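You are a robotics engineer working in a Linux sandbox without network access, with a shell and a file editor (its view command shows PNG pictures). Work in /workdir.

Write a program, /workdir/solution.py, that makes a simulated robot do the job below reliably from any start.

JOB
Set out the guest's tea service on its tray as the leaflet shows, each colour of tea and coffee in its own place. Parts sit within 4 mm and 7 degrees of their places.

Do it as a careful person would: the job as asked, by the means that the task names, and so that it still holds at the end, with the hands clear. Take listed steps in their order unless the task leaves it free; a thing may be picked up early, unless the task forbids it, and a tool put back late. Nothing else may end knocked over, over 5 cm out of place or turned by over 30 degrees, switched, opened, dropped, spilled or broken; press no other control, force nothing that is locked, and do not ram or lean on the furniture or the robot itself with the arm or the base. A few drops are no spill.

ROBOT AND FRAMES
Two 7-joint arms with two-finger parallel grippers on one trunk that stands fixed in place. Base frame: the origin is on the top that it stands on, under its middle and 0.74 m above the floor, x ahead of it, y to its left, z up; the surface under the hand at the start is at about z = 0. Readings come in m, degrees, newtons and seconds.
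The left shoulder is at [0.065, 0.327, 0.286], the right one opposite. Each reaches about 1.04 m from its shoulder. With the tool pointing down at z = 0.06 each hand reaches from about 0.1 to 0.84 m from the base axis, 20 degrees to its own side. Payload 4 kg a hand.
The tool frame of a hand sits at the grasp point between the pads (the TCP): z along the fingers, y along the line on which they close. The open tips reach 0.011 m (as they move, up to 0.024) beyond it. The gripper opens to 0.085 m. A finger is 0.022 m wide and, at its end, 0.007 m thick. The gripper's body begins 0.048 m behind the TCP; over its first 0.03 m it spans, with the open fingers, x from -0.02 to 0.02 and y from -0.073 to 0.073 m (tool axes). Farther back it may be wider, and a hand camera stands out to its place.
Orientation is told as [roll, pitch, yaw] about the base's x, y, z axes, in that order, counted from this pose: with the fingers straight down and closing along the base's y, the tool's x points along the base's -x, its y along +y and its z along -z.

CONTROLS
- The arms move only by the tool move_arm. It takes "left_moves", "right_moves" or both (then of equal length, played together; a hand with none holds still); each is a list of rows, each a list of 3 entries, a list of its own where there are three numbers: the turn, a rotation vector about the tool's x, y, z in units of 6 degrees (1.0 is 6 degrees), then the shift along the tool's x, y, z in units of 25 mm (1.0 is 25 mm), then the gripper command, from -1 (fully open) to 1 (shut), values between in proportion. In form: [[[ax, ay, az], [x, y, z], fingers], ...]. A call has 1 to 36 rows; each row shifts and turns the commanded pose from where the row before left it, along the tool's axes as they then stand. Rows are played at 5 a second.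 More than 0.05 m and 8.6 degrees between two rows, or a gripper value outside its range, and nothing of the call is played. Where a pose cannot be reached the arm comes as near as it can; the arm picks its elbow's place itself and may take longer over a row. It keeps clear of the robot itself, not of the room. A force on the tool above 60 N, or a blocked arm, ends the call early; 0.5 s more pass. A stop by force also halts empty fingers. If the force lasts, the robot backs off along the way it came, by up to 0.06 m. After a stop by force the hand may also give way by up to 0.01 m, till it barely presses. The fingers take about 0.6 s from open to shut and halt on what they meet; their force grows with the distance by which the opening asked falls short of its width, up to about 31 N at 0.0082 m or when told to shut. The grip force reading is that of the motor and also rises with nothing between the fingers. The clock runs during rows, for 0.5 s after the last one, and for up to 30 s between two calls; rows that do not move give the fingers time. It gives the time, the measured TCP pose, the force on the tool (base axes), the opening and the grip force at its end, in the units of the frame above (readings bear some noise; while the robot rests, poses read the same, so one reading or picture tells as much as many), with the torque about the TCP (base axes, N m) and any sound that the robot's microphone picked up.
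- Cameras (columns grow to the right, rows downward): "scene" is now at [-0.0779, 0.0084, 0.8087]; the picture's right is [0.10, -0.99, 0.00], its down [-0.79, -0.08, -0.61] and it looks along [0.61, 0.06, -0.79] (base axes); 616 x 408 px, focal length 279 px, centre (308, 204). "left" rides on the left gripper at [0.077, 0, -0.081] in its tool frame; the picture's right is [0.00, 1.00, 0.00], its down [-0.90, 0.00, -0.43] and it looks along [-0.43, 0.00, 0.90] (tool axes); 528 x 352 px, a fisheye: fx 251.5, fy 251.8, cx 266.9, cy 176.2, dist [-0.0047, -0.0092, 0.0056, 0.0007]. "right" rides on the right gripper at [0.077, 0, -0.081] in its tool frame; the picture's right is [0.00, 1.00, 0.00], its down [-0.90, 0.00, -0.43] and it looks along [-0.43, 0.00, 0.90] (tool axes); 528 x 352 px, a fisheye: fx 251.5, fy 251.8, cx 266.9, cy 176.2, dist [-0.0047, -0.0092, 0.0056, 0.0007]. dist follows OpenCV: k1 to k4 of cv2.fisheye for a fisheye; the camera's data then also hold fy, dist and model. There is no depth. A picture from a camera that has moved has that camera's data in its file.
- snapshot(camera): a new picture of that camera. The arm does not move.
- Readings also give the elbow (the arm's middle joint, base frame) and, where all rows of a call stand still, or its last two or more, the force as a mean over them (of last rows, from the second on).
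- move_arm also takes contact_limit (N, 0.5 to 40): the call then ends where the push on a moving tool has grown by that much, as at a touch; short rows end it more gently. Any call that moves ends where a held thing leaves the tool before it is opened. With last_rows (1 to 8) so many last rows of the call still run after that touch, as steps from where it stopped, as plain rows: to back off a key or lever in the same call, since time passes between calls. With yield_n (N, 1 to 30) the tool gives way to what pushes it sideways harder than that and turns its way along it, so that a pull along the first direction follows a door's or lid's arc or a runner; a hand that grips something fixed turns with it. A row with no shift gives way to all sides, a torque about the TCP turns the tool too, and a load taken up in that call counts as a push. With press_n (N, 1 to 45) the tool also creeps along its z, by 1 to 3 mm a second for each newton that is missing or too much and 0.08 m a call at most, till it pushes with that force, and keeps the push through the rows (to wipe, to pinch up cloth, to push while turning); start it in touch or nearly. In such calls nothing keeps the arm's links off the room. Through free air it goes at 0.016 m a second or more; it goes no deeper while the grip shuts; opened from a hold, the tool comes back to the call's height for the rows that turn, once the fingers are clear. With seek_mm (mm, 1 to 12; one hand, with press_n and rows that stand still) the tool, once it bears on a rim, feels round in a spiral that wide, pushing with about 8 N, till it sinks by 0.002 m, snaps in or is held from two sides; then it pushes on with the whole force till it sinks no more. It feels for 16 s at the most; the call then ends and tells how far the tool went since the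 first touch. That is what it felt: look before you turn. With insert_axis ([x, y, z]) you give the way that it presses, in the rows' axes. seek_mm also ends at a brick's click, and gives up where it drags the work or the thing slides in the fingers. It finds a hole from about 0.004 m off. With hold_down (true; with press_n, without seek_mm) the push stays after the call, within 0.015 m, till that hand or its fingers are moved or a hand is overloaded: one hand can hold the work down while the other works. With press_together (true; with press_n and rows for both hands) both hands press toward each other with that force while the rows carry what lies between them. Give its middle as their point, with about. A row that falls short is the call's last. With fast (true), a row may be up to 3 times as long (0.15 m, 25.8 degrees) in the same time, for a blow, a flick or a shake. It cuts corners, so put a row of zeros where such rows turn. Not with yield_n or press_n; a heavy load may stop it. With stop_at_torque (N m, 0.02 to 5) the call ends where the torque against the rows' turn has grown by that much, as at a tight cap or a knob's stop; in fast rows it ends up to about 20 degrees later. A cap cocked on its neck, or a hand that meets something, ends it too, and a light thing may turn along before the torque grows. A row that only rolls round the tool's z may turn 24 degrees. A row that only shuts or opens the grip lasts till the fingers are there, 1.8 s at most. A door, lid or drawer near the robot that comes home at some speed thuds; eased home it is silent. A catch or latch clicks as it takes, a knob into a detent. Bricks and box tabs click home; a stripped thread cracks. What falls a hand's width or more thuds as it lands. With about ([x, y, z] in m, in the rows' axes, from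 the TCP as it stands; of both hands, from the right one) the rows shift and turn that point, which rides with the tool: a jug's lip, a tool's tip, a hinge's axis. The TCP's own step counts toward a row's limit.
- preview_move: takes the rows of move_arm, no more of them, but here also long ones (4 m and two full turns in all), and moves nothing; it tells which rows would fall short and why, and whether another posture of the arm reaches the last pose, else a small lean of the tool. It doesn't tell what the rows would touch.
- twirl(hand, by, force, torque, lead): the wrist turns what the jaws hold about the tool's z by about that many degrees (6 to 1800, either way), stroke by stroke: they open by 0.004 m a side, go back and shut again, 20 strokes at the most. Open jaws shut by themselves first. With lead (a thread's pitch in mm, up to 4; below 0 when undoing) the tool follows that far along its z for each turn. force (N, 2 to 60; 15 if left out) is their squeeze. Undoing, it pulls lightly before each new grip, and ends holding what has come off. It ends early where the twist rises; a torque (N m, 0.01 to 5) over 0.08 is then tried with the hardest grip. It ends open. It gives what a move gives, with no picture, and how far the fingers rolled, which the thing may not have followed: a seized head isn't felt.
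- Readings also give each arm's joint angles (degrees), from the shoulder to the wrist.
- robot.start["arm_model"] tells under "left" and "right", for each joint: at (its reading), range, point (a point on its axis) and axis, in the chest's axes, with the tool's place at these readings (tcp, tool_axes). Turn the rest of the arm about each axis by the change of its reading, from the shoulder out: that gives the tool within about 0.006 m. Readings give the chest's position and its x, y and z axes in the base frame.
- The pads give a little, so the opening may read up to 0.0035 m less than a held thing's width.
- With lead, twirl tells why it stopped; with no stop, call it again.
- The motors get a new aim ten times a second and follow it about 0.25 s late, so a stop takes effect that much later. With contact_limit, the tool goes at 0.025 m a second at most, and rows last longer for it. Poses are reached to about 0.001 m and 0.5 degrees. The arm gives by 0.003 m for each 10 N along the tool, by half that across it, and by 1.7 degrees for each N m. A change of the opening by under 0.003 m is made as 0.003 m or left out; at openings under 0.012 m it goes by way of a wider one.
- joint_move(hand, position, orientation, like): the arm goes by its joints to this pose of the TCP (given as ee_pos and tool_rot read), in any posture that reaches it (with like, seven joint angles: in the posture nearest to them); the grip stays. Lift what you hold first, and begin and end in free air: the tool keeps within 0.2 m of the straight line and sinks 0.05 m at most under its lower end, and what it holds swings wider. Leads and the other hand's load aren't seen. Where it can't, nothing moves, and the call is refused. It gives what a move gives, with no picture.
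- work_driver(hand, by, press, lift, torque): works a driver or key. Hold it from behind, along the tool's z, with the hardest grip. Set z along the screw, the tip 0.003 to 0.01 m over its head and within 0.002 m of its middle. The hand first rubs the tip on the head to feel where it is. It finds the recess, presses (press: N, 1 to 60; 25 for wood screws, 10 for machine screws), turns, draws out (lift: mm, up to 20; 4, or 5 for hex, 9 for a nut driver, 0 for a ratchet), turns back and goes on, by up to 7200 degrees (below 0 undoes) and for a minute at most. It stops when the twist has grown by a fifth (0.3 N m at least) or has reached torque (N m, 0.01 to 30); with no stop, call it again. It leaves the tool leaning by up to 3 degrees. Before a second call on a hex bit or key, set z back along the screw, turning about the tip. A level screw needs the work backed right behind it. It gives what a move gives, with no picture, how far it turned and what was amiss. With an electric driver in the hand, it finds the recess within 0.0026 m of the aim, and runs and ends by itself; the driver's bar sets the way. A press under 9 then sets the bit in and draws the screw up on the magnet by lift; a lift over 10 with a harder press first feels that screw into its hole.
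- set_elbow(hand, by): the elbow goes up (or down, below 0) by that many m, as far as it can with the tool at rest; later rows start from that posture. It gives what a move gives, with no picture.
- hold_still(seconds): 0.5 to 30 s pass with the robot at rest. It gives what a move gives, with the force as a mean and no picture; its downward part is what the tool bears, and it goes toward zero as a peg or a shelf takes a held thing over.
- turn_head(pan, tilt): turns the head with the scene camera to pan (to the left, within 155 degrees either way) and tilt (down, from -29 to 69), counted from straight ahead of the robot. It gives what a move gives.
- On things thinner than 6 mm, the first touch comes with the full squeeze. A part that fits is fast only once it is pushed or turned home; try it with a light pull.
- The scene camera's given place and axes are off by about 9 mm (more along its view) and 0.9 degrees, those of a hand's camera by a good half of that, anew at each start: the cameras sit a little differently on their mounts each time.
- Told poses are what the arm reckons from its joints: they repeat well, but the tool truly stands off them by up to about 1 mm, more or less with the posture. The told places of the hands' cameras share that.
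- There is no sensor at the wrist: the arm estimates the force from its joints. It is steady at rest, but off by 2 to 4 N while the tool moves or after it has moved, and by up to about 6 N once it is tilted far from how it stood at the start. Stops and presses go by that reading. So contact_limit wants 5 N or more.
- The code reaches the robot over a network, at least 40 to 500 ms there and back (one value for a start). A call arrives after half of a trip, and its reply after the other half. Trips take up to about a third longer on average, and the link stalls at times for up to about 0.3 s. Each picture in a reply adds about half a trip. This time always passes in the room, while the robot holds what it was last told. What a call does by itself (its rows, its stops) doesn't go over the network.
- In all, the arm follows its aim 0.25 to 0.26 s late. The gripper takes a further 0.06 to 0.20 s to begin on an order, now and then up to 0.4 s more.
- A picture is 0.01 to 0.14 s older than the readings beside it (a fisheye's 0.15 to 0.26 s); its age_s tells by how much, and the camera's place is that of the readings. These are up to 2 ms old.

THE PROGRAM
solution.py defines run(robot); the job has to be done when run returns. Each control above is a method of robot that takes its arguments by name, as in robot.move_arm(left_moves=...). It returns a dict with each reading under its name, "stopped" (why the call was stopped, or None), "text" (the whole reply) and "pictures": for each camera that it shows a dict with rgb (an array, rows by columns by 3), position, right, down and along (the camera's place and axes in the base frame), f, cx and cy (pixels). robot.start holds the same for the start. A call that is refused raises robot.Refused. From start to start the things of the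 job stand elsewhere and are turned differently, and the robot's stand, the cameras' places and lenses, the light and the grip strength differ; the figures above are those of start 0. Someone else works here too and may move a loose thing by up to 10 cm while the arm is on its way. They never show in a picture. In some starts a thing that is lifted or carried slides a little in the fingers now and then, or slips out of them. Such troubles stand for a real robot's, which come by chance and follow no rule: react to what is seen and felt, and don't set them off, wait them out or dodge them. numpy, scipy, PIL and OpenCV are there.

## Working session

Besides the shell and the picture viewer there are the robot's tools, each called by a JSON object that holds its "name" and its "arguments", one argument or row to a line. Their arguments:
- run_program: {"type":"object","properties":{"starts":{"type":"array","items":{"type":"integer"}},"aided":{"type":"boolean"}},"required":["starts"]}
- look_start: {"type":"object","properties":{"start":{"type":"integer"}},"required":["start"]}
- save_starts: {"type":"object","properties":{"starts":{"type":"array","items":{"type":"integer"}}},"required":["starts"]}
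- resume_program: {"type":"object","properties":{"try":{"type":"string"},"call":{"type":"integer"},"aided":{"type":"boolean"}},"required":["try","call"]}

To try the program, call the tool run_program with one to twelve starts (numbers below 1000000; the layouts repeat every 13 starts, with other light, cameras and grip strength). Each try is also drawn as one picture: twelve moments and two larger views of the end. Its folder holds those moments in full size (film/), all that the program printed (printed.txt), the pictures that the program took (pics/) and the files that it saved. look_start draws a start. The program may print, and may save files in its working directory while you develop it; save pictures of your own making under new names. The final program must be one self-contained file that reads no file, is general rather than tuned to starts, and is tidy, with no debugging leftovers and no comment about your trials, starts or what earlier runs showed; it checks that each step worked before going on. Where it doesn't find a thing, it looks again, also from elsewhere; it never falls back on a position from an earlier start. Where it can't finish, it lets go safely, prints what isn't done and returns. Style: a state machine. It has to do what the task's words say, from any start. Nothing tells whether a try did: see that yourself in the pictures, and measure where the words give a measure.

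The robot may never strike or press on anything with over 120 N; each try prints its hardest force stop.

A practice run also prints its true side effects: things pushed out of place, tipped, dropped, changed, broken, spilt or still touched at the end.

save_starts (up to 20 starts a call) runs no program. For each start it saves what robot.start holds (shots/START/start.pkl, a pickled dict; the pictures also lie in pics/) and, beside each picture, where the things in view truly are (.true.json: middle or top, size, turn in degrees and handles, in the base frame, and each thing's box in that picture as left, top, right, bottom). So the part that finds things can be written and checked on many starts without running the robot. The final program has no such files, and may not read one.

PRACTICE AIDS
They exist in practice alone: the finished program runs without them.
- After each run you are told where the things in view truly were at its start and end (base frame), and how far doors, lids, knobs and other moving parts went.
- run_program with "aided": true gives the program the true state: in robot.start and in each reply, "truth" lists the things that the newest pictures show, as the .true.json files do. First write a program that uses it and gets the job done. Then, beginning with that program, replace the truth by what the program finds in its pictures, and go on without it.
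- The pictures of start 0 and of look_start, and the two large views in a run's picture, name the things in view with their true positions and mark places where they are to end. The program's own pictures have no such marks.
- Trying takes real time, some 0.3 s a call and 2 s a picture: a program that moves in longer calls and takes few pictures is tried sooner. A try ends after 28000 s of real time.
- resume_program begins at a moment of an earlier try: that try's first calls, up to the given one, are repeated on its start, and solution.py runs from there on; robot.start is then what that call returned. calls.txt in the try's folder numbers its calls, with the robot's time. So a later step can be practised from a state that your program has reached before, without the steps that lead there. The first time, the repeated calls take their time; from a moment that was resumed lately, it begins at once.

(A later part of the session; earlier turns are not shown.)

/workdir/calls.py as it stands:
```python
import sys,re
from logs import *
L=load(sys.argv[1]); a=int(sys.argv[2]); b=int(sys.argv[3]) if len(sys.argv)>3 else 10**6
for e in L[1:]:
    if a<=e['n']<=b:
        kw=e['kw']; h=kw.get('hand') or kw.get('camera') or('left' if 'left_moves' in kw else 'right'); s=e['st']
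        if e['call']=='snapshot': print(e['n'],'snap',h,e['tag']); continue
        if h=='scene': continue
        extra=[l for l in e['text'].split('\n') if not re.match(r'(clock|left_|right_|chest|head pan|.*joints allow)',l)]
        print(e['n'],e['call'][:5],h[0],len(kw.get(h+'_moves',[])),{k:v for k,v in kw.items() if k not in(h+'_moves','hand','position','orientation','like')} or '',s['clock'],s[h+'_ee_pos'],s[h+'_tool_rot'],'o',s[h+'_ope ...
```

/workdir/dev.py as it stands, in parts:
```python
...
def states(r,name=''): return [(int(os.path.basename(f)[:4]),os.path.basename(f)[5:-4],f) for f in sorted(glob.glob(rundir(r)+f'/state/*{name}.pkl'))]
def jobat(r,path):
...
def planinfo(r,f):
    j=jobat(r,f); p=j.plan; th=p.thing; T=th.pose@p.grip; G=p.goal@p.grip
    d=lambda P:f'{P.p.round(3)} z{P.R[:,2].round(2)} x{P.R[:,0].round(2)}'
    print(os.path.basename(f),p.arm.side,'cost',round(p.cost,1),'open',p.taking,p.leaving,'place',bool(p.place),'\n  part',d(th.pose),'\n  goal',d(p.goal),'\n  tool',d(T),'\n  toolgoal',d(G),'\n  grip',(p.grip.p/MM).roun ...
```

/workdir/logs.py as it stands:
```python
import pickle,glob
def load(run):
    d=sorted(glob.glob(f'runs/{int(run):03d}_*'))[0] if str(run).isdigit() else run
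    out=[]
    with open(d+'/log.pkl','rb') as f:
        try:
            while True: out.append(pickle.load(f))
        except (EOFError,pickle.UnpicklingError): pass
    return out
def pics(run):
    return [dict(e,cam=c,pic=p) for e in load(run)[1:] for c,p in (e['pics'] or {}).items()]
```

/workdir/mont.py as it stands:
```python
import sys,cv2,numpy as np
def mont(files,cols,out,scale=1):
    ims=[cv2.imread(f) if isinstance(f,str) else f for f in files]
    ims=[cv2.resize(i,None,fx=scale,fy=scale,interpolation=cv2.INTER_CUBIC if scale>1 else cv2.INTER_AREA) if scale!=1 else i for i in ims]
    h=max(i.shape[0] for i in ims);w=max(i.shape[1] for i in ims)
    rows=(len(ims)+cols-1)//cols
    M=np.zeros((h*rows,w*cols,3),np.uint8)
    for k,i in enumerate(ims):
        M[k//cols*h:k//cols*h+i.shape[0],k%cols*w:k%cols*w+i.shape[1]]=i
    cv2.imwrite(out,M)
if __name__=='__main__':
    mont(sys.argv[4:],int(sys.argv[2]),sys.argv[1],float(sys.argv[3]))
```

```bash
cd /workdir && ls runs | tail -15; python3 calls.py runs/033_start79 560 625 2>&1 | cut -c1-260
```

```text
032_start57
032_start58
032_start60
032_start61
033_start77
033_start78
033_start79
033_start80
033_start82
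033_start83
033_start84
033_start86
033_start87
033_start88
033_start89
560 joint l 0  1174.8 [0.5314, 0.0134, 0.1998] [0.1, 13.3, 146.3] o 0.0852 0.1 F [1.0, -1.3, 0.1]   
561 snap left study
562 joint l 0  1179.4 [0.5304, 0.0033, 0.2001] [-0.2, 13.4, -154.1] o 0.0852 0.0 F [-1.7, -1.3, -0.1]   
563 snap left study
564 joint l 0  1183.1 [0.5396, -0.003, 0.1999] [-0.1, 13.4, -94.0] o 0.0852 0.1 F [0.2, 0.1, 0.1]   
565 snap left study
566 joint l 0  1203.5 [0.4883, -0.0226, 0.2] [-7.4, -40.5, 5.3] o 0.0852 0.2 F [0.5, -1.6, -1.0]   
567 move_ l 6  1205.3 [0.4873, -0.0222, 0.0956] [-7.4, -40.5, 5.3] o 0.0852 0.1 F [-0.1, -2.1, -1.0]   
568 snap left approach:cup
569 move_ l 6  1207.3 [0.4869, 0.0567, 0.0957] [-7.5, -40.5, 5.3] o 0.0852 0.1 F [0.6, -2.3, -0.9]   
570 snap left approach:cup
571 move_ l 3  1208.7 [0.5173, 0.02, 0.0945] [-7.3, -40.5, 5.2] o 0.07 0.0 F [-0.2, -2.4, -0.2]   
572 move_ l 2  1209.8 [0.5176, 0.0181, 0.0805] [-7.4, -40.5, 5.3] o 0.07 0.1 F [2.3, -1.2, 0.3]   
573 move_ l 12 {'contact_limit': 6.0} 1212.7 [0.5179, 0.0142, 0.0396] [-7.4, -40.5, 5.3] o 0.07 0.1 F [1.2, -0.2, -0.3]   
574 snap left grasp:cup
575 move_ l 3  1214.5 [0.5178, 0.0141, 0.04] [-7.5, -40.5, 5.3] o 0.0568 31.8 F [0.8, -0.4, 0.5]   
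576 move_ l 3  1215.7 [0.5179, 0.0146, 0.0518] [-7.4, -40.5, 5.3] o 0.0568 32.3 F [0.0, -1.1, -2.8]   
577 move_ l 33  1223.1 [0.527, 0.0099, 0.0809] [22.9, 38.2, 173.7] o 0.0568 32.2 F [1.9, -1.4, -1.3]   
578 move_ l 9  1223.9 [0.5277, 0.0091, 0.0817] [20.5, 39.3, 170.2] o 0.0568 31.4 F [1.0, -1.5, -0.5]   left hand out of reach, approached as far as the arm can: row 1 (row 1: joint 5, 7 at its end (1 is at the shoulder); short by 0.001 m and 4.0 degrees)
579 move_ l 3  1225.2 [0.5276, 0.0086, 0.0937] [20.6, 39.3, 170.2] o 0.0568 32.2 F [0.7, -0.9, -2.2]   
580 move_ l 33  1232.5 [0.5244, 0.0056, 0.0935] [-43.9, -6.4, 55.1] o 0.0568 31.9 F [0.0, -3.4, -1.6]   
581 move_ l 14  1234.9 [0.5296, 0.0086, 0.1013] [-43.6, 13.3, 77.9] o 0.0568 32.1 F [1.9, -1.5, -1.5]  stopped in row 6 (left hand): the arm was blocked (upper arm on something outside); the commanded pose is now the measured one the left upper arm leant on so
582 move_ l 3  1236.4 [0.5295, 0.009, 0.1133] [-43.6, 13.3, 77.9] o 0.0568 31.9 F [0.4, -2.9, -1.1]   the left upper arm leant on something, up to 14 N hardest press of base, trunk or arm so far: 69 N stops so far: 1
583 move_ l 19  1240.8 [0.5173, 0.0145, 0.0621] [-7.7, -40.5, 5.5] o 0.0568 31.8 F [-0.1, -2.1, 0.0]   hardest press of base, trunk or arm so far: 69 N stops so far: 1
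584 snap left aim:cup
585 move_ l 2  1242.6 [0.5177, 0.0149, 0.0613] [-3.9, -40.9, 2.5] o 0.0568 31.7 F [0.2, -2.1, 0.0]   hardest press of base, trunk or arm so far: 69 N stops so far: 1
586 move_ l 23 {'contact_limit': 6.0} 1247.2 [0.5171, 0.0147, 0.0404] [-4.2, -41.1, 2.6] o 0.0564 31.4 F [-0.3, -2.4, 1.7]  stopped in row 20 (left hand): the force on the tool changed by as much as was asked; the commanded pose now lies on the row's line, as 
587 move_ l 3  1248.8 [0.5173, 0.015, 0.0407] [-3.5, -40.9, 2.2] o 0.0664 0.1 F [-0.6, -2.2, 1.7]   hardest press of base, trunk or arm so far: 69 N stops so far: 1
588 move_ l 4  1250.2 [0.5174, 0.0161, 0.0614] [-3.6, -40.9, 2.2] o 0.0664 0.1 F [-0.8, -3.1, 0.0]   hardest press of base, trunk or arm so far: 69 N stops so far: 1
589 move_ l 3  1251.4 [0.5174, 0.0179, 0.0962] [-3.6, -40.9, 2.2] o 0.0664 0.1 F [-0.9, -1.7, -0.7]   hardest press of base, trunk or arm so far: 69 N stops so far: 1
590 move_ l 3  1253.0 [0.5176, 0.0179, 0.0959] [-3.5, -40.9, 2.2] o 0.0852 0.1 F [-1.0, -1.7, -0.5]   hardest press of base, trunk or arm so far: 69 N stops so far: 1
591 snap left verify:cup
592 move_ l 4  1254.7 [0.5174, 0.0175, 0.2006] [-3.6, -40.8, 2.2] o 0.0852 0.1 F [0.3, -0.9, -0.6]   hardest press of base, trunk or arm so far: 69 N stops so far: 1
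593 move_ l 3  1256.0 [0.5177, 0.0183, 0.2508] [-3.5, -40.9, 2.2] o 0.0852 0.0 F [-1.7, -0.5, -0.4]   hardest press of base, trunk or arm so far: 69 N stops so far: 1
594 joint l 0  1261.9 [0.5492, 0.0135, 0.25] [0.2, 13.6, 26.4] o 0.0852 0.0 F [1.5, -1.5, -0.3]   hardest press of base, trunk or arm so far: 69 N stops so far: 1
595 move_ l 5  1263.5 [0.5488, 0.0134, 0.2001] [0.2, 13.6, 26.4] o 0.0852 0.0 F [1.8, -0.5, -0.3]   hardest press of base, trunk or arm so far: 69 N stops so far: 1
596 snap left study
597 joint l 0  1267.2 [0.5403, 0.0191, 0.2004] [-0.2, 13.4, 86.3] o 0.0852 0.1 F [1.4, -1.2, 0.3]   hardest press of base, trunk or arm so far: 69 N stops so far: 1
598 snap left study
599 joint l 0  1271.8 [0.5315, 0.0146, 0.1999] [0.2, 13.4, 146.0] o 0.0852 0.1 F [-1.9, -1.8, -0.4]   hardest press of base, trunk or arm so far: 69 N stops so far: 1
600 snap left study
601 joint l 0  1276.5 [0.5299, 0.0044, 0.2001] [-0.2, 13.3, -154.1] o 0.0852 0.1 F [-2.1, -1.6, 1.4]   hardest press of base, trunk or arm so far: 69 N stops so far: 1
602 snap left study
603 joint l 0  1280.1 [0.5395, -0.0016, 0.1999] [-0.2, 13.4, -94.0] o 0.0852 0.1 F [-1.4, -0.4, -0.6]   hardest press of base, trunk or arm so far: 69 N stops so far: 1
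604 snap left study
605 joint l 0  1305.4 [0.4971, -0.021, 0.1999] [-6.7, -25.8, 4.2] o 0.0852 0.2 F [-1.2, -2.5, 0.9]   hardest press of base, trunk or arm so far: 69 N stops so far: 1
606 move_ l 6  1307.2 [0.4974, -0.0201, 0.096] [-6.4, -25.7, 3.7] o 0.0852 0.0 F [-0.4, -1.3, -0.4]   hardest press of base, trunk or arm so far: 69 N stops so far: 1
607 snap left approach:cup
608 move_ l 6  1309.2 [0.4961, 0.0583, 0.096] [-6.4, -25.7, 3.7] o 0.0852 0.0 F [-0.1, -2.7, 0.6]   hardest press of base, trunk or arm so far: 69 N stops so far: 1
609 snap left approach:cup
610 move_ l 3  1310.7 [0.5182, 0.0201, 0.0962] [-6.5, -25.8, 4.6] o 0.0704 0.0 F [1.0, -2.0, -0.1]   hardest press of base, trunk or arm so far: 69 N stops so far: 1
611 move_ l 2  1311.7 [0.5178, 0.0194, 0.0805] [-6.5, -25.8, 4.5] o 0.0704 0.0 F [0.3, -1.2, 1.8]   hardest press of base, trunk or arm so far: 69 N stops so far: 1
612 move_ l 12 {'contact_limit': 6.0} 1314.6 [0.5185, 0.0152, 0.041] [-6.6, -25.8, 4.6] o 0.0704 0.0 F [-0.2, -0.2, 0.6]   hardest press of base, trunk or arm so far: 69 N stops so far: 1
613 snap left grasp:cup
614 move_ l 3  1316.4 [0.5184, 0.0153, 0.0409] [-6.5, -25.8, 4.5] o 0.0568 31.0 F [0.1, -0.4, 1.0]   hardest press of base, trunk or arm so far: 69 N stops so far: 1
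615 move_ l 3  1317.7 [0.5183, 0.0149, 0.0523] [-6.5, -25.8, 4.5] o 0.0556 28.3 F [0.2, -1.0, -1.1]   hardest press of base, trunk or arm so far: 69 N stops so far: 1
616 move_ l 27  1323.8 [0.5355, 0.0198, 0.0803] [-0.4, 59.9, 74.4] o 0.0552 35.5 F [4.3, -1.9, -2.4]   hardest press of base, trunk or arm so far: 69 N stops so far: 1
617 set_e l 0 {'by': 0.2} 1326.5 [0.5357, 0.0198, 0.0804] [-0.3, 59.9, 74.5] o 0.0552 35.0 F [3.0, -2.4, -0.8]   left hand out of reach, approached as far as the arm can: row 1 hardest press of base, trunk or arm so far: 69 N stops so far: 1
618 snap left aim:cup
619 move_ l 3  1328.9 [0.5352, 0.02, 0.0927] [-0.3, 59.9, 74.5] o 0.0552 35.6 F [2.2, -1.4, -1.1]   hardest press of base, trunk or arm so far: 69 N stops so far: 1
620 move_ l 9  1331.3 [0.5388, 0.0313, 0.0769] [0.0, 57.2, 74.9] o 0.0552 35.6 F [2.7, -1.5, -0.1]   hardest press of base, trunk or arm so far: 69 N stops so far: 1
621 snap left aim:cup
622 move_ l 2  1333.3 [0.5387, 0.0322, 0.0769] [0.1, 57.2, 76.8] o 0.0552 35.6 F [1.9, -2.4, -0.7]   hardest press of base, trunk or arm so far: 69 N stops so far: 1
623 move_ l 23 {'contact_limit': 6.0} 1338.5 [0.5391, 0.0319, 0.0532] [0.1, 57.3, 76.8] o 0.0552 35.4 F [2.6, -2.5, 1.6]   hardest press of base, trunk or arm so far: 69 N stops so far: 1
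624 move_ l 3  1339.9 [0.5386, 0.0325, 0.0517] [0.0, 57.3, 76.8] o 0.0664 0.1 F [2.1, -3.4, -1.1]   hardest press of base, trunk or arm so far: 69 N stops so far: 1
625 move_ l 4  1341.3 [0.539, 0.0328, 0.0713] [0.1, 57.3, 76.9] o 0.0664 0.0 F [1.5, -3.3, -1.3]   hardest press of base, trunk or arm so far: 69 N stops so far: 1
```

```bash
cd /workdir && python3 calls.py runs/033_start79 564 628 j 2>&1 | grep -v snap | sed 's/hardest press.*//' | cut -c1-230; grep -n "" runs/033_start79/trace.txt | awk -F'[:-]' '$2>=555 && $2<=650' | cut -c1-200; cat > /tmp/p.py <<'E'
from dev import *
r='033_start79'
for n,s,f in states(r):
    if 560<=n<=650 and s in('approach','carry'): planinfo(r,f)
j=jobat(r,states(r)[5][2])
print(j.arms[1].chain.limits, j.arms[0].chain.limits)
E
python3 /tmp/p.py 2>&1 || (cp /tmp/p.py p_.py; python3 p_.py)
```

```text
564 joint l 0  1183.1 [0.5396, -0.003, 0.1999] [-0.1, 13.4, -94.0] o 0.0852 0.1 F [0.2, 0.1, 0.1] [41, 49, 3, 53, 9, 86, -127]  
566 joint l 0  1203.5 [0.4883, -0.0226, 0.2] [-7.4, -40.5, 5.3] o 0.0852 0.2 F [0.5, -1.6, -1.0] [54, 26, -2, 110, 68, 33, 65]  
567 move_ l 6  1205.3 [0.4873, -0.0222, 0.0956] [-7.4, -40.5, 5.3] o 0.0852 0.1 F [-0.1, -2.1, -1.0] [62, 39, 8, 116, 96, 25, 31]  
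569 move_ l 6  1207.3 [0.4869, 0.0567, 0.0957] [-7.5, -40.5, 5.3] o 0.0852 0.1 F [0.6, -2.3, -0.9] [51, 35, 4, 127, 120, 28, 12]  
571 move_ l 3  1208.7 [0.5173, 0.02, 0.0945] [-7.3, -40.5, 5.2] o 0.07 0.0 F [-0.2, -2.4, -0.2] [56, 38, 10, 118, 110, 22, 22]  
572 move_ l 2  1209.8 [0.5176, 0.0181, 0.0805] [-7.4, -40.5, 5.3] o 0.07 0.1 F [2.3, -1.2, 0.3] [54, 40, 8, 118, 114, 24, 18]  
573 move_ l 12 {'contact_limit': 6.0} 1212.7 [0.5179, 0.0142, 0.0396] [-7.4, -40.5, 5.3] o 0.07 0.1 F [1.2, -0.2, -0.3] [51, 46, 3, 118, 121, 29, 10]  
575 move_ l 3  1214.5 [0.5178, 0.0141, 0.04] [-7.5, -40.5, 5.3] o 0.0568 31.8 F [0.8, -0.4, 0.5] [51, 46, 3, 118, 121, 29, 10]  
576 move_ l 3  1215.7 [0.5179, 0.0146, 0.0518] [-7.4, -40.5, 5.3] o 0.0568 32.3 F [0.0, -1.1, -2.8] [52, 45, 5, 118, 120, 27, 12]  
577 move_ l 33  1223.1 [0.527, 0.0099, 0.0809] [22.9, 38.2, 173.7] o 0.0568 32.2 F [1.9, -1.4, -1.3] [18, 42, -17, 124, 176, 27, 172]  
578 move_ l 9  1223.9 [0.5277, 0.0091, 0.0817] [20.5, 39.3, 170.2] o 0.0568 31.4 F [1.0, -1.5, -0.5] [19, 42, -16, 124, 176, 27, 174]  left hand out of reach, approached as far as the arm can: row 1 (row 1: joint 5, 7 at its end (
579 move_ l 3  1225.2 [0.5276, 0.0086, 0.0937] [20.6, 39.3, 170.2] o 0.0568 32.2 F [0.7, -0.9, -2.2] [19, 40, -16, 124, 176, 25, 174]  
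580 move_ l 33  1232.5 [0.5244, 0.0056, 0.0935] [-43.9, -6.4, 55.1] o 0.0568 31.9 F [0.0, -3.4, -1.6] [-6, 76, -80, 123, 129, 77, 0]  
581 move_ l 14  1234.9 [0.5296, 0.0086, 0.1013] [-43.6, 13.3, 77.9] o 0.0568 32.1 F [1.9, -1.5, -1.5] [-6, 78, -84, 123, 129, 82, -28] stopped in row 6 (left hand): the arm was blocked (upper arm on something outside); the command
582 move_ l 3  1236.4 [0.5295, 0.009, 0.1133] [-43.6, 13.3, 77.9] o 0.0568 31.9 F [0.4, -2.9, -1.1] [-6, 77, -85, 123, 127, 82, -27]  the left upper arm leant on something, up to 14 N 
583 move_ l 19  1240.8 [0.5173, 0.0145, 0.0621] [-7.7, -40.5, 5.5] o 0.0568 31.8 F [-0.1, -2.1, 0.0] [10, 65, -62, 117, 116, 76, 44]  
585 move_ l 2  1242.6 [0.5177, 0.0149, 0.0613] [-3.9, -40.9, 2.5] o 0.0568 31.7 F [0.2, -2.1, 0.0] [12, 65, -61, 115, 114, 77, 46]  
586 move_ l 23 {'contact_limit': 6.0} 1247.2 [0.5171, 0.0147, 0.0404] [-4.2, -41.1, 2.6] o 0.0564 31.4 F [-0.3, -2.4, 1.7] [13, 67, -59, 116, 117, 77, 44] stopped in row 20 (left hand): the force on the tool changed by as much as 
587 move_ l 3  1248.8 [0.5173, 0.015, 0.0407] [-3.5, -40.9, 2.2] o 0.0664 0.1 F [-0.6, -2.2, 1.7] [13, 67, -59, 115, 117, 77, 44]  
588 move_ l 4  1250.2 [0.5174, 0.0161, 0.0614] [-3.6, -40.9, 2.2] o 0.0664 0.1 F [-0.8, -3.1, 0.0] [12, 64, -60, 115, 114, 76, 46]  
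589 move_ l 3  1251.4 [0.5174, 0.0179, 0.0962] [-3.6, -40.9, 2.2] o 0.0664 0.1 F [-0.9, -1.7, -0.7] [11, 60, -64, 115, 109, 76, 50]  
590 move_ l 3  1253.0 [0.5176, 0.0179, 0.0959] [-3.5, -40.9, 2.2] o 0.0852 0.1 F [-1.0, -1.7, -0.5] [11, 60, -64, 115, 109, 76, 50]  
592 move_ l 4  1254.7 [0.5174, 0.0175, 0.2006] [-3.6, -40.8, 2.2] o 0.0852 0.1 F [0.3, -0.9, -0.6] [6, 49, -73, 110, 95, 75, 63]  
593 move_ l 3  1256.0 [0.5177, 0.0183, 0.2508] [-3.5, -40.9, 2.2] o 0.0852 0.0 F [-1.7, -0.5, -0.4] [3, 44, -77, 106, 89, 76, 70]  
594 joint l 0  1261.9 [0.5492, 0.0135, 0.25] [0.2, 13.6, 26.4] o 0.0852 0.0 F [1.5, -1.5, -0.3] [28, 47, 1, 46, -12, 95, 127]  
595 move_ l 5  1263.5 [0.5488, 0.0134, 0.2001] [0.2, 13.6, 26.4] o 0.0852 0.0 F [1.8, -0.5, -0.3] [27, 49, 0, 53, -11, 87, 128]  
597 joint l 0  1267.2 [0.5403, 0.0191, 0.2004] [-0.2, 13.4, 86.3] o 0.0852 0.1 F [1.4, -1.2, 0.3] [26, 37, -1, 76, -14, 62, 73]  
599 joint l 0  1271.8 [0.5315, 0.0146, 0.1999] [0.2, 13.4, 146.0] o 0.0852 0.1 F [-1.9, -1.8, -0.4] [33, 31, 0, 87, 0, 49, 1]  
601 joint l 0  1276.5 [0.5299, 0.0044, 0.2001] [-0.2, 13.3, -154.1] o 0.0852 0.1 F [-2.1, -1.6, 1.4] [42, 37, 1, 76, 13, 63, -72]  
603 joint l 0  1280.1 [0.5395, -0.0016, 0.1999] [-0.2, 13.4, -94.0] o 0.0852 0.1 F [-1.4, -0.4, -0.6] [41, 49, 2, 53, 10, 87, -127]  
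605 joint l 0  1305.4 [0.4971, -0.021, 0.1999] [-6.7, -25.8, 4.2] o 0.0852 0.2 F [-1.2, -2.5, 0.9] [45, 27, -2, 99, 29, 36, 109]  
606 move_ l 6  1307.2 [0.4974, -0.0201, 0.096] [-6.4, -25.7, 3.7] o 0.0852 0.0 F [-0.4, -1.3, -0.4] [52, 37, 7, 106, 36, 19, 99]  
608 move_ l 6  1309.2 [0.4961, 0.0583, 0.096] [-6.4, -25.7, 3.7] o 0.0852 0.0 F [-0.1, -2.7, 0.6] [47, 32, 10, 117, 40, 10, 100]  
610 move_ l 3  1310.7 [0.5182, 0.0201, 0.0962] [-6.5, -25.8, 4.6] o 0.0704 0.0 F [1.0, -2.0, -0.1] [46, 36, 6, 108, 38, 16, 101]  
611 move_ l 2  1311.7 [0.5178, 0.0194, 0.0805] [-6.5, -25.8, 4.5] o 0.0704 0.0 F [0.3, -1.2, 1.8] [47, 38, 8, 109, 39, 14, 99]  
612 move_ l 12 {'contact_limit': 6.0} 1314.6 [0.5185, 0.0152, 0.041] [-6.6, -25.8, 4.6] o 0.0704 0.0 F [-0.2, -0.2, 0.6] [51, 43, 14, 110, 40, 7, 95]  
614 move_ l 3  1316.4 [0.5184, 0.0153, 0.0409] [-6.5, -25.8, 4.5] o 0.0568 31.0 F [0.1, -0.4, 1.0] [51, 43, 14, 110, 40, 7, 95]  
615 move_ l 3  1317.7 [0.5183, 0.0149, 0.0523] [-6.5, -25.8, 4.5] o 0.0556 28.3 F [0.2, -1.0, -1.1] [50, 42, 12, 109, 40, 9, 96]  
616 move_ l 27  1323.8 [0.5355, 0.0198, 0.0803] [-0.4, 59.9, 74.4] o 0.0552 35.5 F [4.3, -1.9, -2.4] [-22, 76, -56, 83, -7, 46, 106]  
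617 set_e l 0 {'by': 0.2} 1326.5 [0.5357, 0.0198, 0.0804] [-0.3, 59.9, 74.5] o 0.0552 35.0 F [3.0, -2.4, -0.8] [0, 61, -10, 84, -57, 65, 140]  left hand out of reach, approached as far as the arm can: row 1 
619 move_ l 3  1328.9 [0.5352, 0.02, 0.0927] [-0.3, 59.9, 74.5] o 0.0552 35.6 F [2.2, -1.4, -1.1] [-1, 60, -10, 84, -57, 66, 139]  
620 move_ l 9  1331.3 [0.5388, 0.0313, 0.0769] [0.0, 57.2, 74.9] o 0.0552 35.6 F [2.7, -1.5, -0.1] [0, 60, -9, 84, -55, 64, 138]  
622 move_ l 2  1333.3 [0.5387, 0.0322, 0.0769] [0.1, 57.2, 76.8] o 0.0552 35.6 F [1.9, -2.4, -0.7] [-1, 60, -10, 86, -57, 62, 139]  
623 move_ l 23 {'contact_limit': 6.0} 1338.5 [0.5391, 0.0319, 0.0532] [0.1, 57.3, 76.8] o 0.0552 35.4 F [2.6, -2.5, 1.6] [-1, 63, -10, 85, -57, 61, 141]  
624 move_ l 3  1339.9 [0.5386, 0.0325, 0.0517] [0.0, 57.3, 76.8] o 0.0664 0.1 F [2.1, -3.4, -1.1] [-1, 63, -10, 85, -57, 61, 141]  
625 move_ l 4  1341.3 [0.539, 0.0328, 0.0713] [0.1, 57.3, 76.9] o 0.0664 0.0 F [1.5, -3.3, -1.3] [-1, 60, -9, 86, -57, 63, 140]  
626 move_ l 3  1342.5 [0.5383, 0.0326, 0.1062] [0.1, 57.3, 76.8] o 0.0664 0.0 F [2.8, -2.3, 0.6] [-1, 56, -9, 86, -56, 64, 137]  
627 move_ l 3  1343.9 [0.5384, 0.0326, 0.1064] [0.0, 57.3, 76.8] o 0.0852 0.1 F [2.6, -2.4, 0.5] [-1, 56, -9, 86, -56, 64, 137]  
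208:565-565 t1183 cpu0 choose -> DETOUR 
209:565-565 t1183 cpu0 detour -> APPROACH 
210:565-572 t1210 cpu0 approach -> GRASP 
211:572-575 t1214 cpu0 grasp -> CARRY 
212:575-578 t1224 cpu0 carry -> TROUBLE the left hand fell short: out of reach 
213:578-578 t1224 cpu0 recover -> CARRY 
214:578-581 t1235 cpu0 carry -> TROUBLE the left hand fell short: stopped in row 6 (left hand): the arm was blocked (upper arm on something outside); the commanded pose is now the measured one 
215:581-581 t1235 cpu0 recover -> CARRY 
216:581-583 t1241 cpu0 carry -> AIM 
217:583-584 t1241 cpu1 aim -> SEAT 
218:584-586 t1247 cpu0 seat -> RELEASE 
219:586-590 t1253 cpu0 release -> VERIFY 
220:590-591 t1253 cpu0 verify -> CHOOSE 
221:591-591 t1253 cpu0 choose -> STUDY 
222:591-604 t1280 cpu11 study -> CHOOSE 
223:604-604 t1280 cpu0 choose -> DETOUR 
224:604-604 t1280 cpu2 detour -> APPROACH 
225:604-611 t1312 cpu0 approach -> GRASP 
226:611-614 t1316 cpu0 grasp -> CARRY 
227:614-617 t1326 cpu0 carry -> AIM 
228:617-618 t1326 cpu1 aim -> CARRY 
229:618-620 t1331 cpu0 carry -> AIM 
230:620-621 t1331 cpu1 aim -> SEAT 
231:621-623 t1338 cpu0 seat -> RELEASE 
232:623-627 t1344 cpu0 release -> VERIFY 
233:627-628 t1344 cpu1 verify -> CHOOSE 
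234:628-628 t1344 cpu0 choose -> STUDY 
235:628-639 t1367 cpu8 study -> CHOOSE 
236:639-639 t1367 cpu0 choose -> APPROACH cup left cost 1.2 at [0.542 0.017 0.037] tilt 0 lean 0,0 
237:639-646 t1390 cpu0 approach -> GRASP 
238:646-649 t1395 cpu0 grasp -> CARRY 
239:649-651 t1403 cpu0 carry -> AIM 
0565_approach.pkl left cost 6.3 open 70 66 place False 
  part [0.567 0.014 0.034] z[-1.   -0.    0.07] x[-0.04 -0.77 -0.63] 
  goal [0.531 0.007 0.009] z[-0. -0.  1.] x[ 1. -0. -0.] 
  tool [0.517 0.014 0.04 ] z[ 0.66 -0.07 -0.75] x[-0.75 -0.07 -0.65] 
  toolgoal [0.529 0.009 0.059] z[ 0.5  -0.5  -0.71] x[ 0.5  -0.5   0.71] 
  grip [-2.  2. 50.] [ 0.5  -0.5  -0.71] [-0.71 -0.71  0.  ]
0575_carry.pkl left cost 6.3 open 70 66 place False 
  part [0.568 0.014 0.034] z[-1.    0.    0.07] x[-0.05 -0.77 -0.63] 
  goal [0.531 0.007 0.009] z[-0. -0.  1.] x[ 1. -0. -0.] 
  tool [0.518 0.015 0.04 ] z[ 0.66 -0.07 -0.75] x[-0.75 -0.07 -0.65] 
  toolgoal [0.529 0.009 0.059] z[ 0.5  -0.5  -0.71] x[ 0.5  -0.5   0.71] 
  grip [-2.  2. 50.] [ 0.5  -0.5  -0.71] [-0.71 -0.71  0.  ]
0578_carry.pkl left cost 6.3 open 70 66 place False 
  part [0.568 0.014 0.034] z[-1.    0.    0.07] x[-0.05 -0.77 -0.63] 
  goal [0.568 0.014 0.034] z[-1.    0.    0.07] x[-0.05 -0.77 -0.63] 
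  tool [0.518 0.015 0.04 ] z[ 0.66 -0.07 -0.75] x[-0.75 -0.07 -0.65] 
  toolgoal [0.518 0.015 0.04 ] z[ 0.66 -0.07 -0.75] x[-0.75 -0.07 -0.65] 
  grip [-2.  2. 50.] [ 0.5  -0.5  -0.71] [-0.71 -0.71  0.  ]
0581_carry.pkl left cost 6.3 open 70 66 place False 
  part [0.568 0.014 0.034] z[-1.    0.    0.07] x[-0.05 -0.77 -0.63] 
  goal [0.568 0.014 0.034] z[-1.    0.    0.07] x[-0.05 -0.77 -0.63] 
  tool [0.518 0.015 0.04 ] z[ 0.66 -0.07 -0.75] x[-0.75 -0.07 -0.65] 
  toolgoal [0.518 0.015 0.04 ] z[ 0.66 -0.07 -0.75] x[-0.75 -0.07 -0.65] 
  grip [-2.  2. 50.] [ 0.5  -0.5  -0.71] [-0.71 -0.71  0.  ]
0604_approach.pkl left cost 7.6 open 70 66 place False 
  part [0.566 0.015 0.034] z[-1.   -0.01  0.07] x[-0.04 -0.77 -0.63] 
  goal [0.535 0.017 0.009] z[-0. -0.  1.] x[ 0.5  -0.87 -0.  ] 
  tool [0.516 0.015 0.041] z[ 0.44 -0.08 -0.89] x[-0.9  -0.06 -0.44] 
  toolgoal [0.535 0.02  0.059] z[-0.22 -0.84 -0.5 ] x[-0.13 -0.48  0.87] 
  grip [-2.  2. 50.] [ 0.61 -0.61 -0.5 ] [-0.71 -0.71  0.  ]
0614_carry.pkl left cost 7.6 open 70 66 place False 
  part [0.568 0.016 0.034] z[-1.   -0.02  0.07] x[-0.03 -0.77 -0.63] 
  goal [0.535 0.017 0.009] z[-0. -0.  1.] x[ 0.5  -0.87 -0.  ] 
  tool [0.518 0.015 0.041] z[ 0.44 -0.08 -0.89] x[-0.9  -0.07 -0.44] 
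  toolgoal [0.535 0.02  0.059] z[-0.22 -0.84 -0.5 ] x[-0.13 -0.48  0.87] 
  grip [-2.  2. 50.] [ 0.61 -0.61 -0.5 ] [-0.71 -0.71  0.  ]
0618_carry.pkl left cost 7.6 open 70 66 place False 
  part [0.568 0.016 0.034] z[-1.   -0.02  0.07] x[-0.03 -0.77 -0.63] 
  goal [0.535 0.017 0.009] z[-0. -0.  1.] x[ 0.5  -0.87 -0.  ] 
  tool [0.518 0.015 0.041] z[ 0.44 -0.08 -0.89] x[-0.9  -0.07 -0.44] 
  toolgoal [0.535 0.02  0.059] z[-0.22 -0.84 -0.5 ] x[-0.13 -0.48  0.87] 
  grip [-2.  2. 50.] [ 0.61 -0.61 -0.5 ] [-0.71 -0.71  0.  ]
0639_approach.pkl left cost 1.2 open 70 66 place True 
  part [0.538 0.023 0.009] z[ 0. -0.  1.] x[ 0.55 -0.84 -0.  ] 
  goal [0.595 0.257 0.016] z[0. 0. 1.] x[ 0.  1. -0.] 
  tool [0.538 0.023 0.061] z[-0.  0. -1.] x[ 0.55 -0.84 -0.  ] 
  toolgoal [0.595 0.257 0.068] z[-0. -0. -1.] x[ 0.  1. -0.] 
  grip [ 0.  0. 52.] [-0. -0. -1.] [ 0. -1. -0.]
0649_carry.pkl left cost 1.2 open 70 66 place True 
  part [0.538 0.024 0.009] z[ 0. -0.  1.] x[ 0.55 -0.83 -0.  ] 
  goal [0.595 0.257 0.016] z[0. 0. 1.] x[ 0.  1. -0.] 
  tool [0.538 0.024 0.061] z[-0.  0. -1.] x[ 0.55 -0.83 -0.  ] 
  toolgoal [0.595 0.257 0.068] z[-0. -0. -1.] x[ 0.  1. -0.] 
  grip [ 0.  0. 52.] [-0. -0. -1.] [ 0. -1. -0.]
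[[-175.  175.]
 [-126.  126.]
 [-175.  175.]
 [   2.  145.]
 [-175.  175.]
 [-117.  117.]
 [-175.  175.]] [[-175.  175.]
 [-126.  126.]
 [-175.  175.]
 [   2.  145.]
 [-175.  175.]
 [-117.  117.]
 [-175.  175.]]
```

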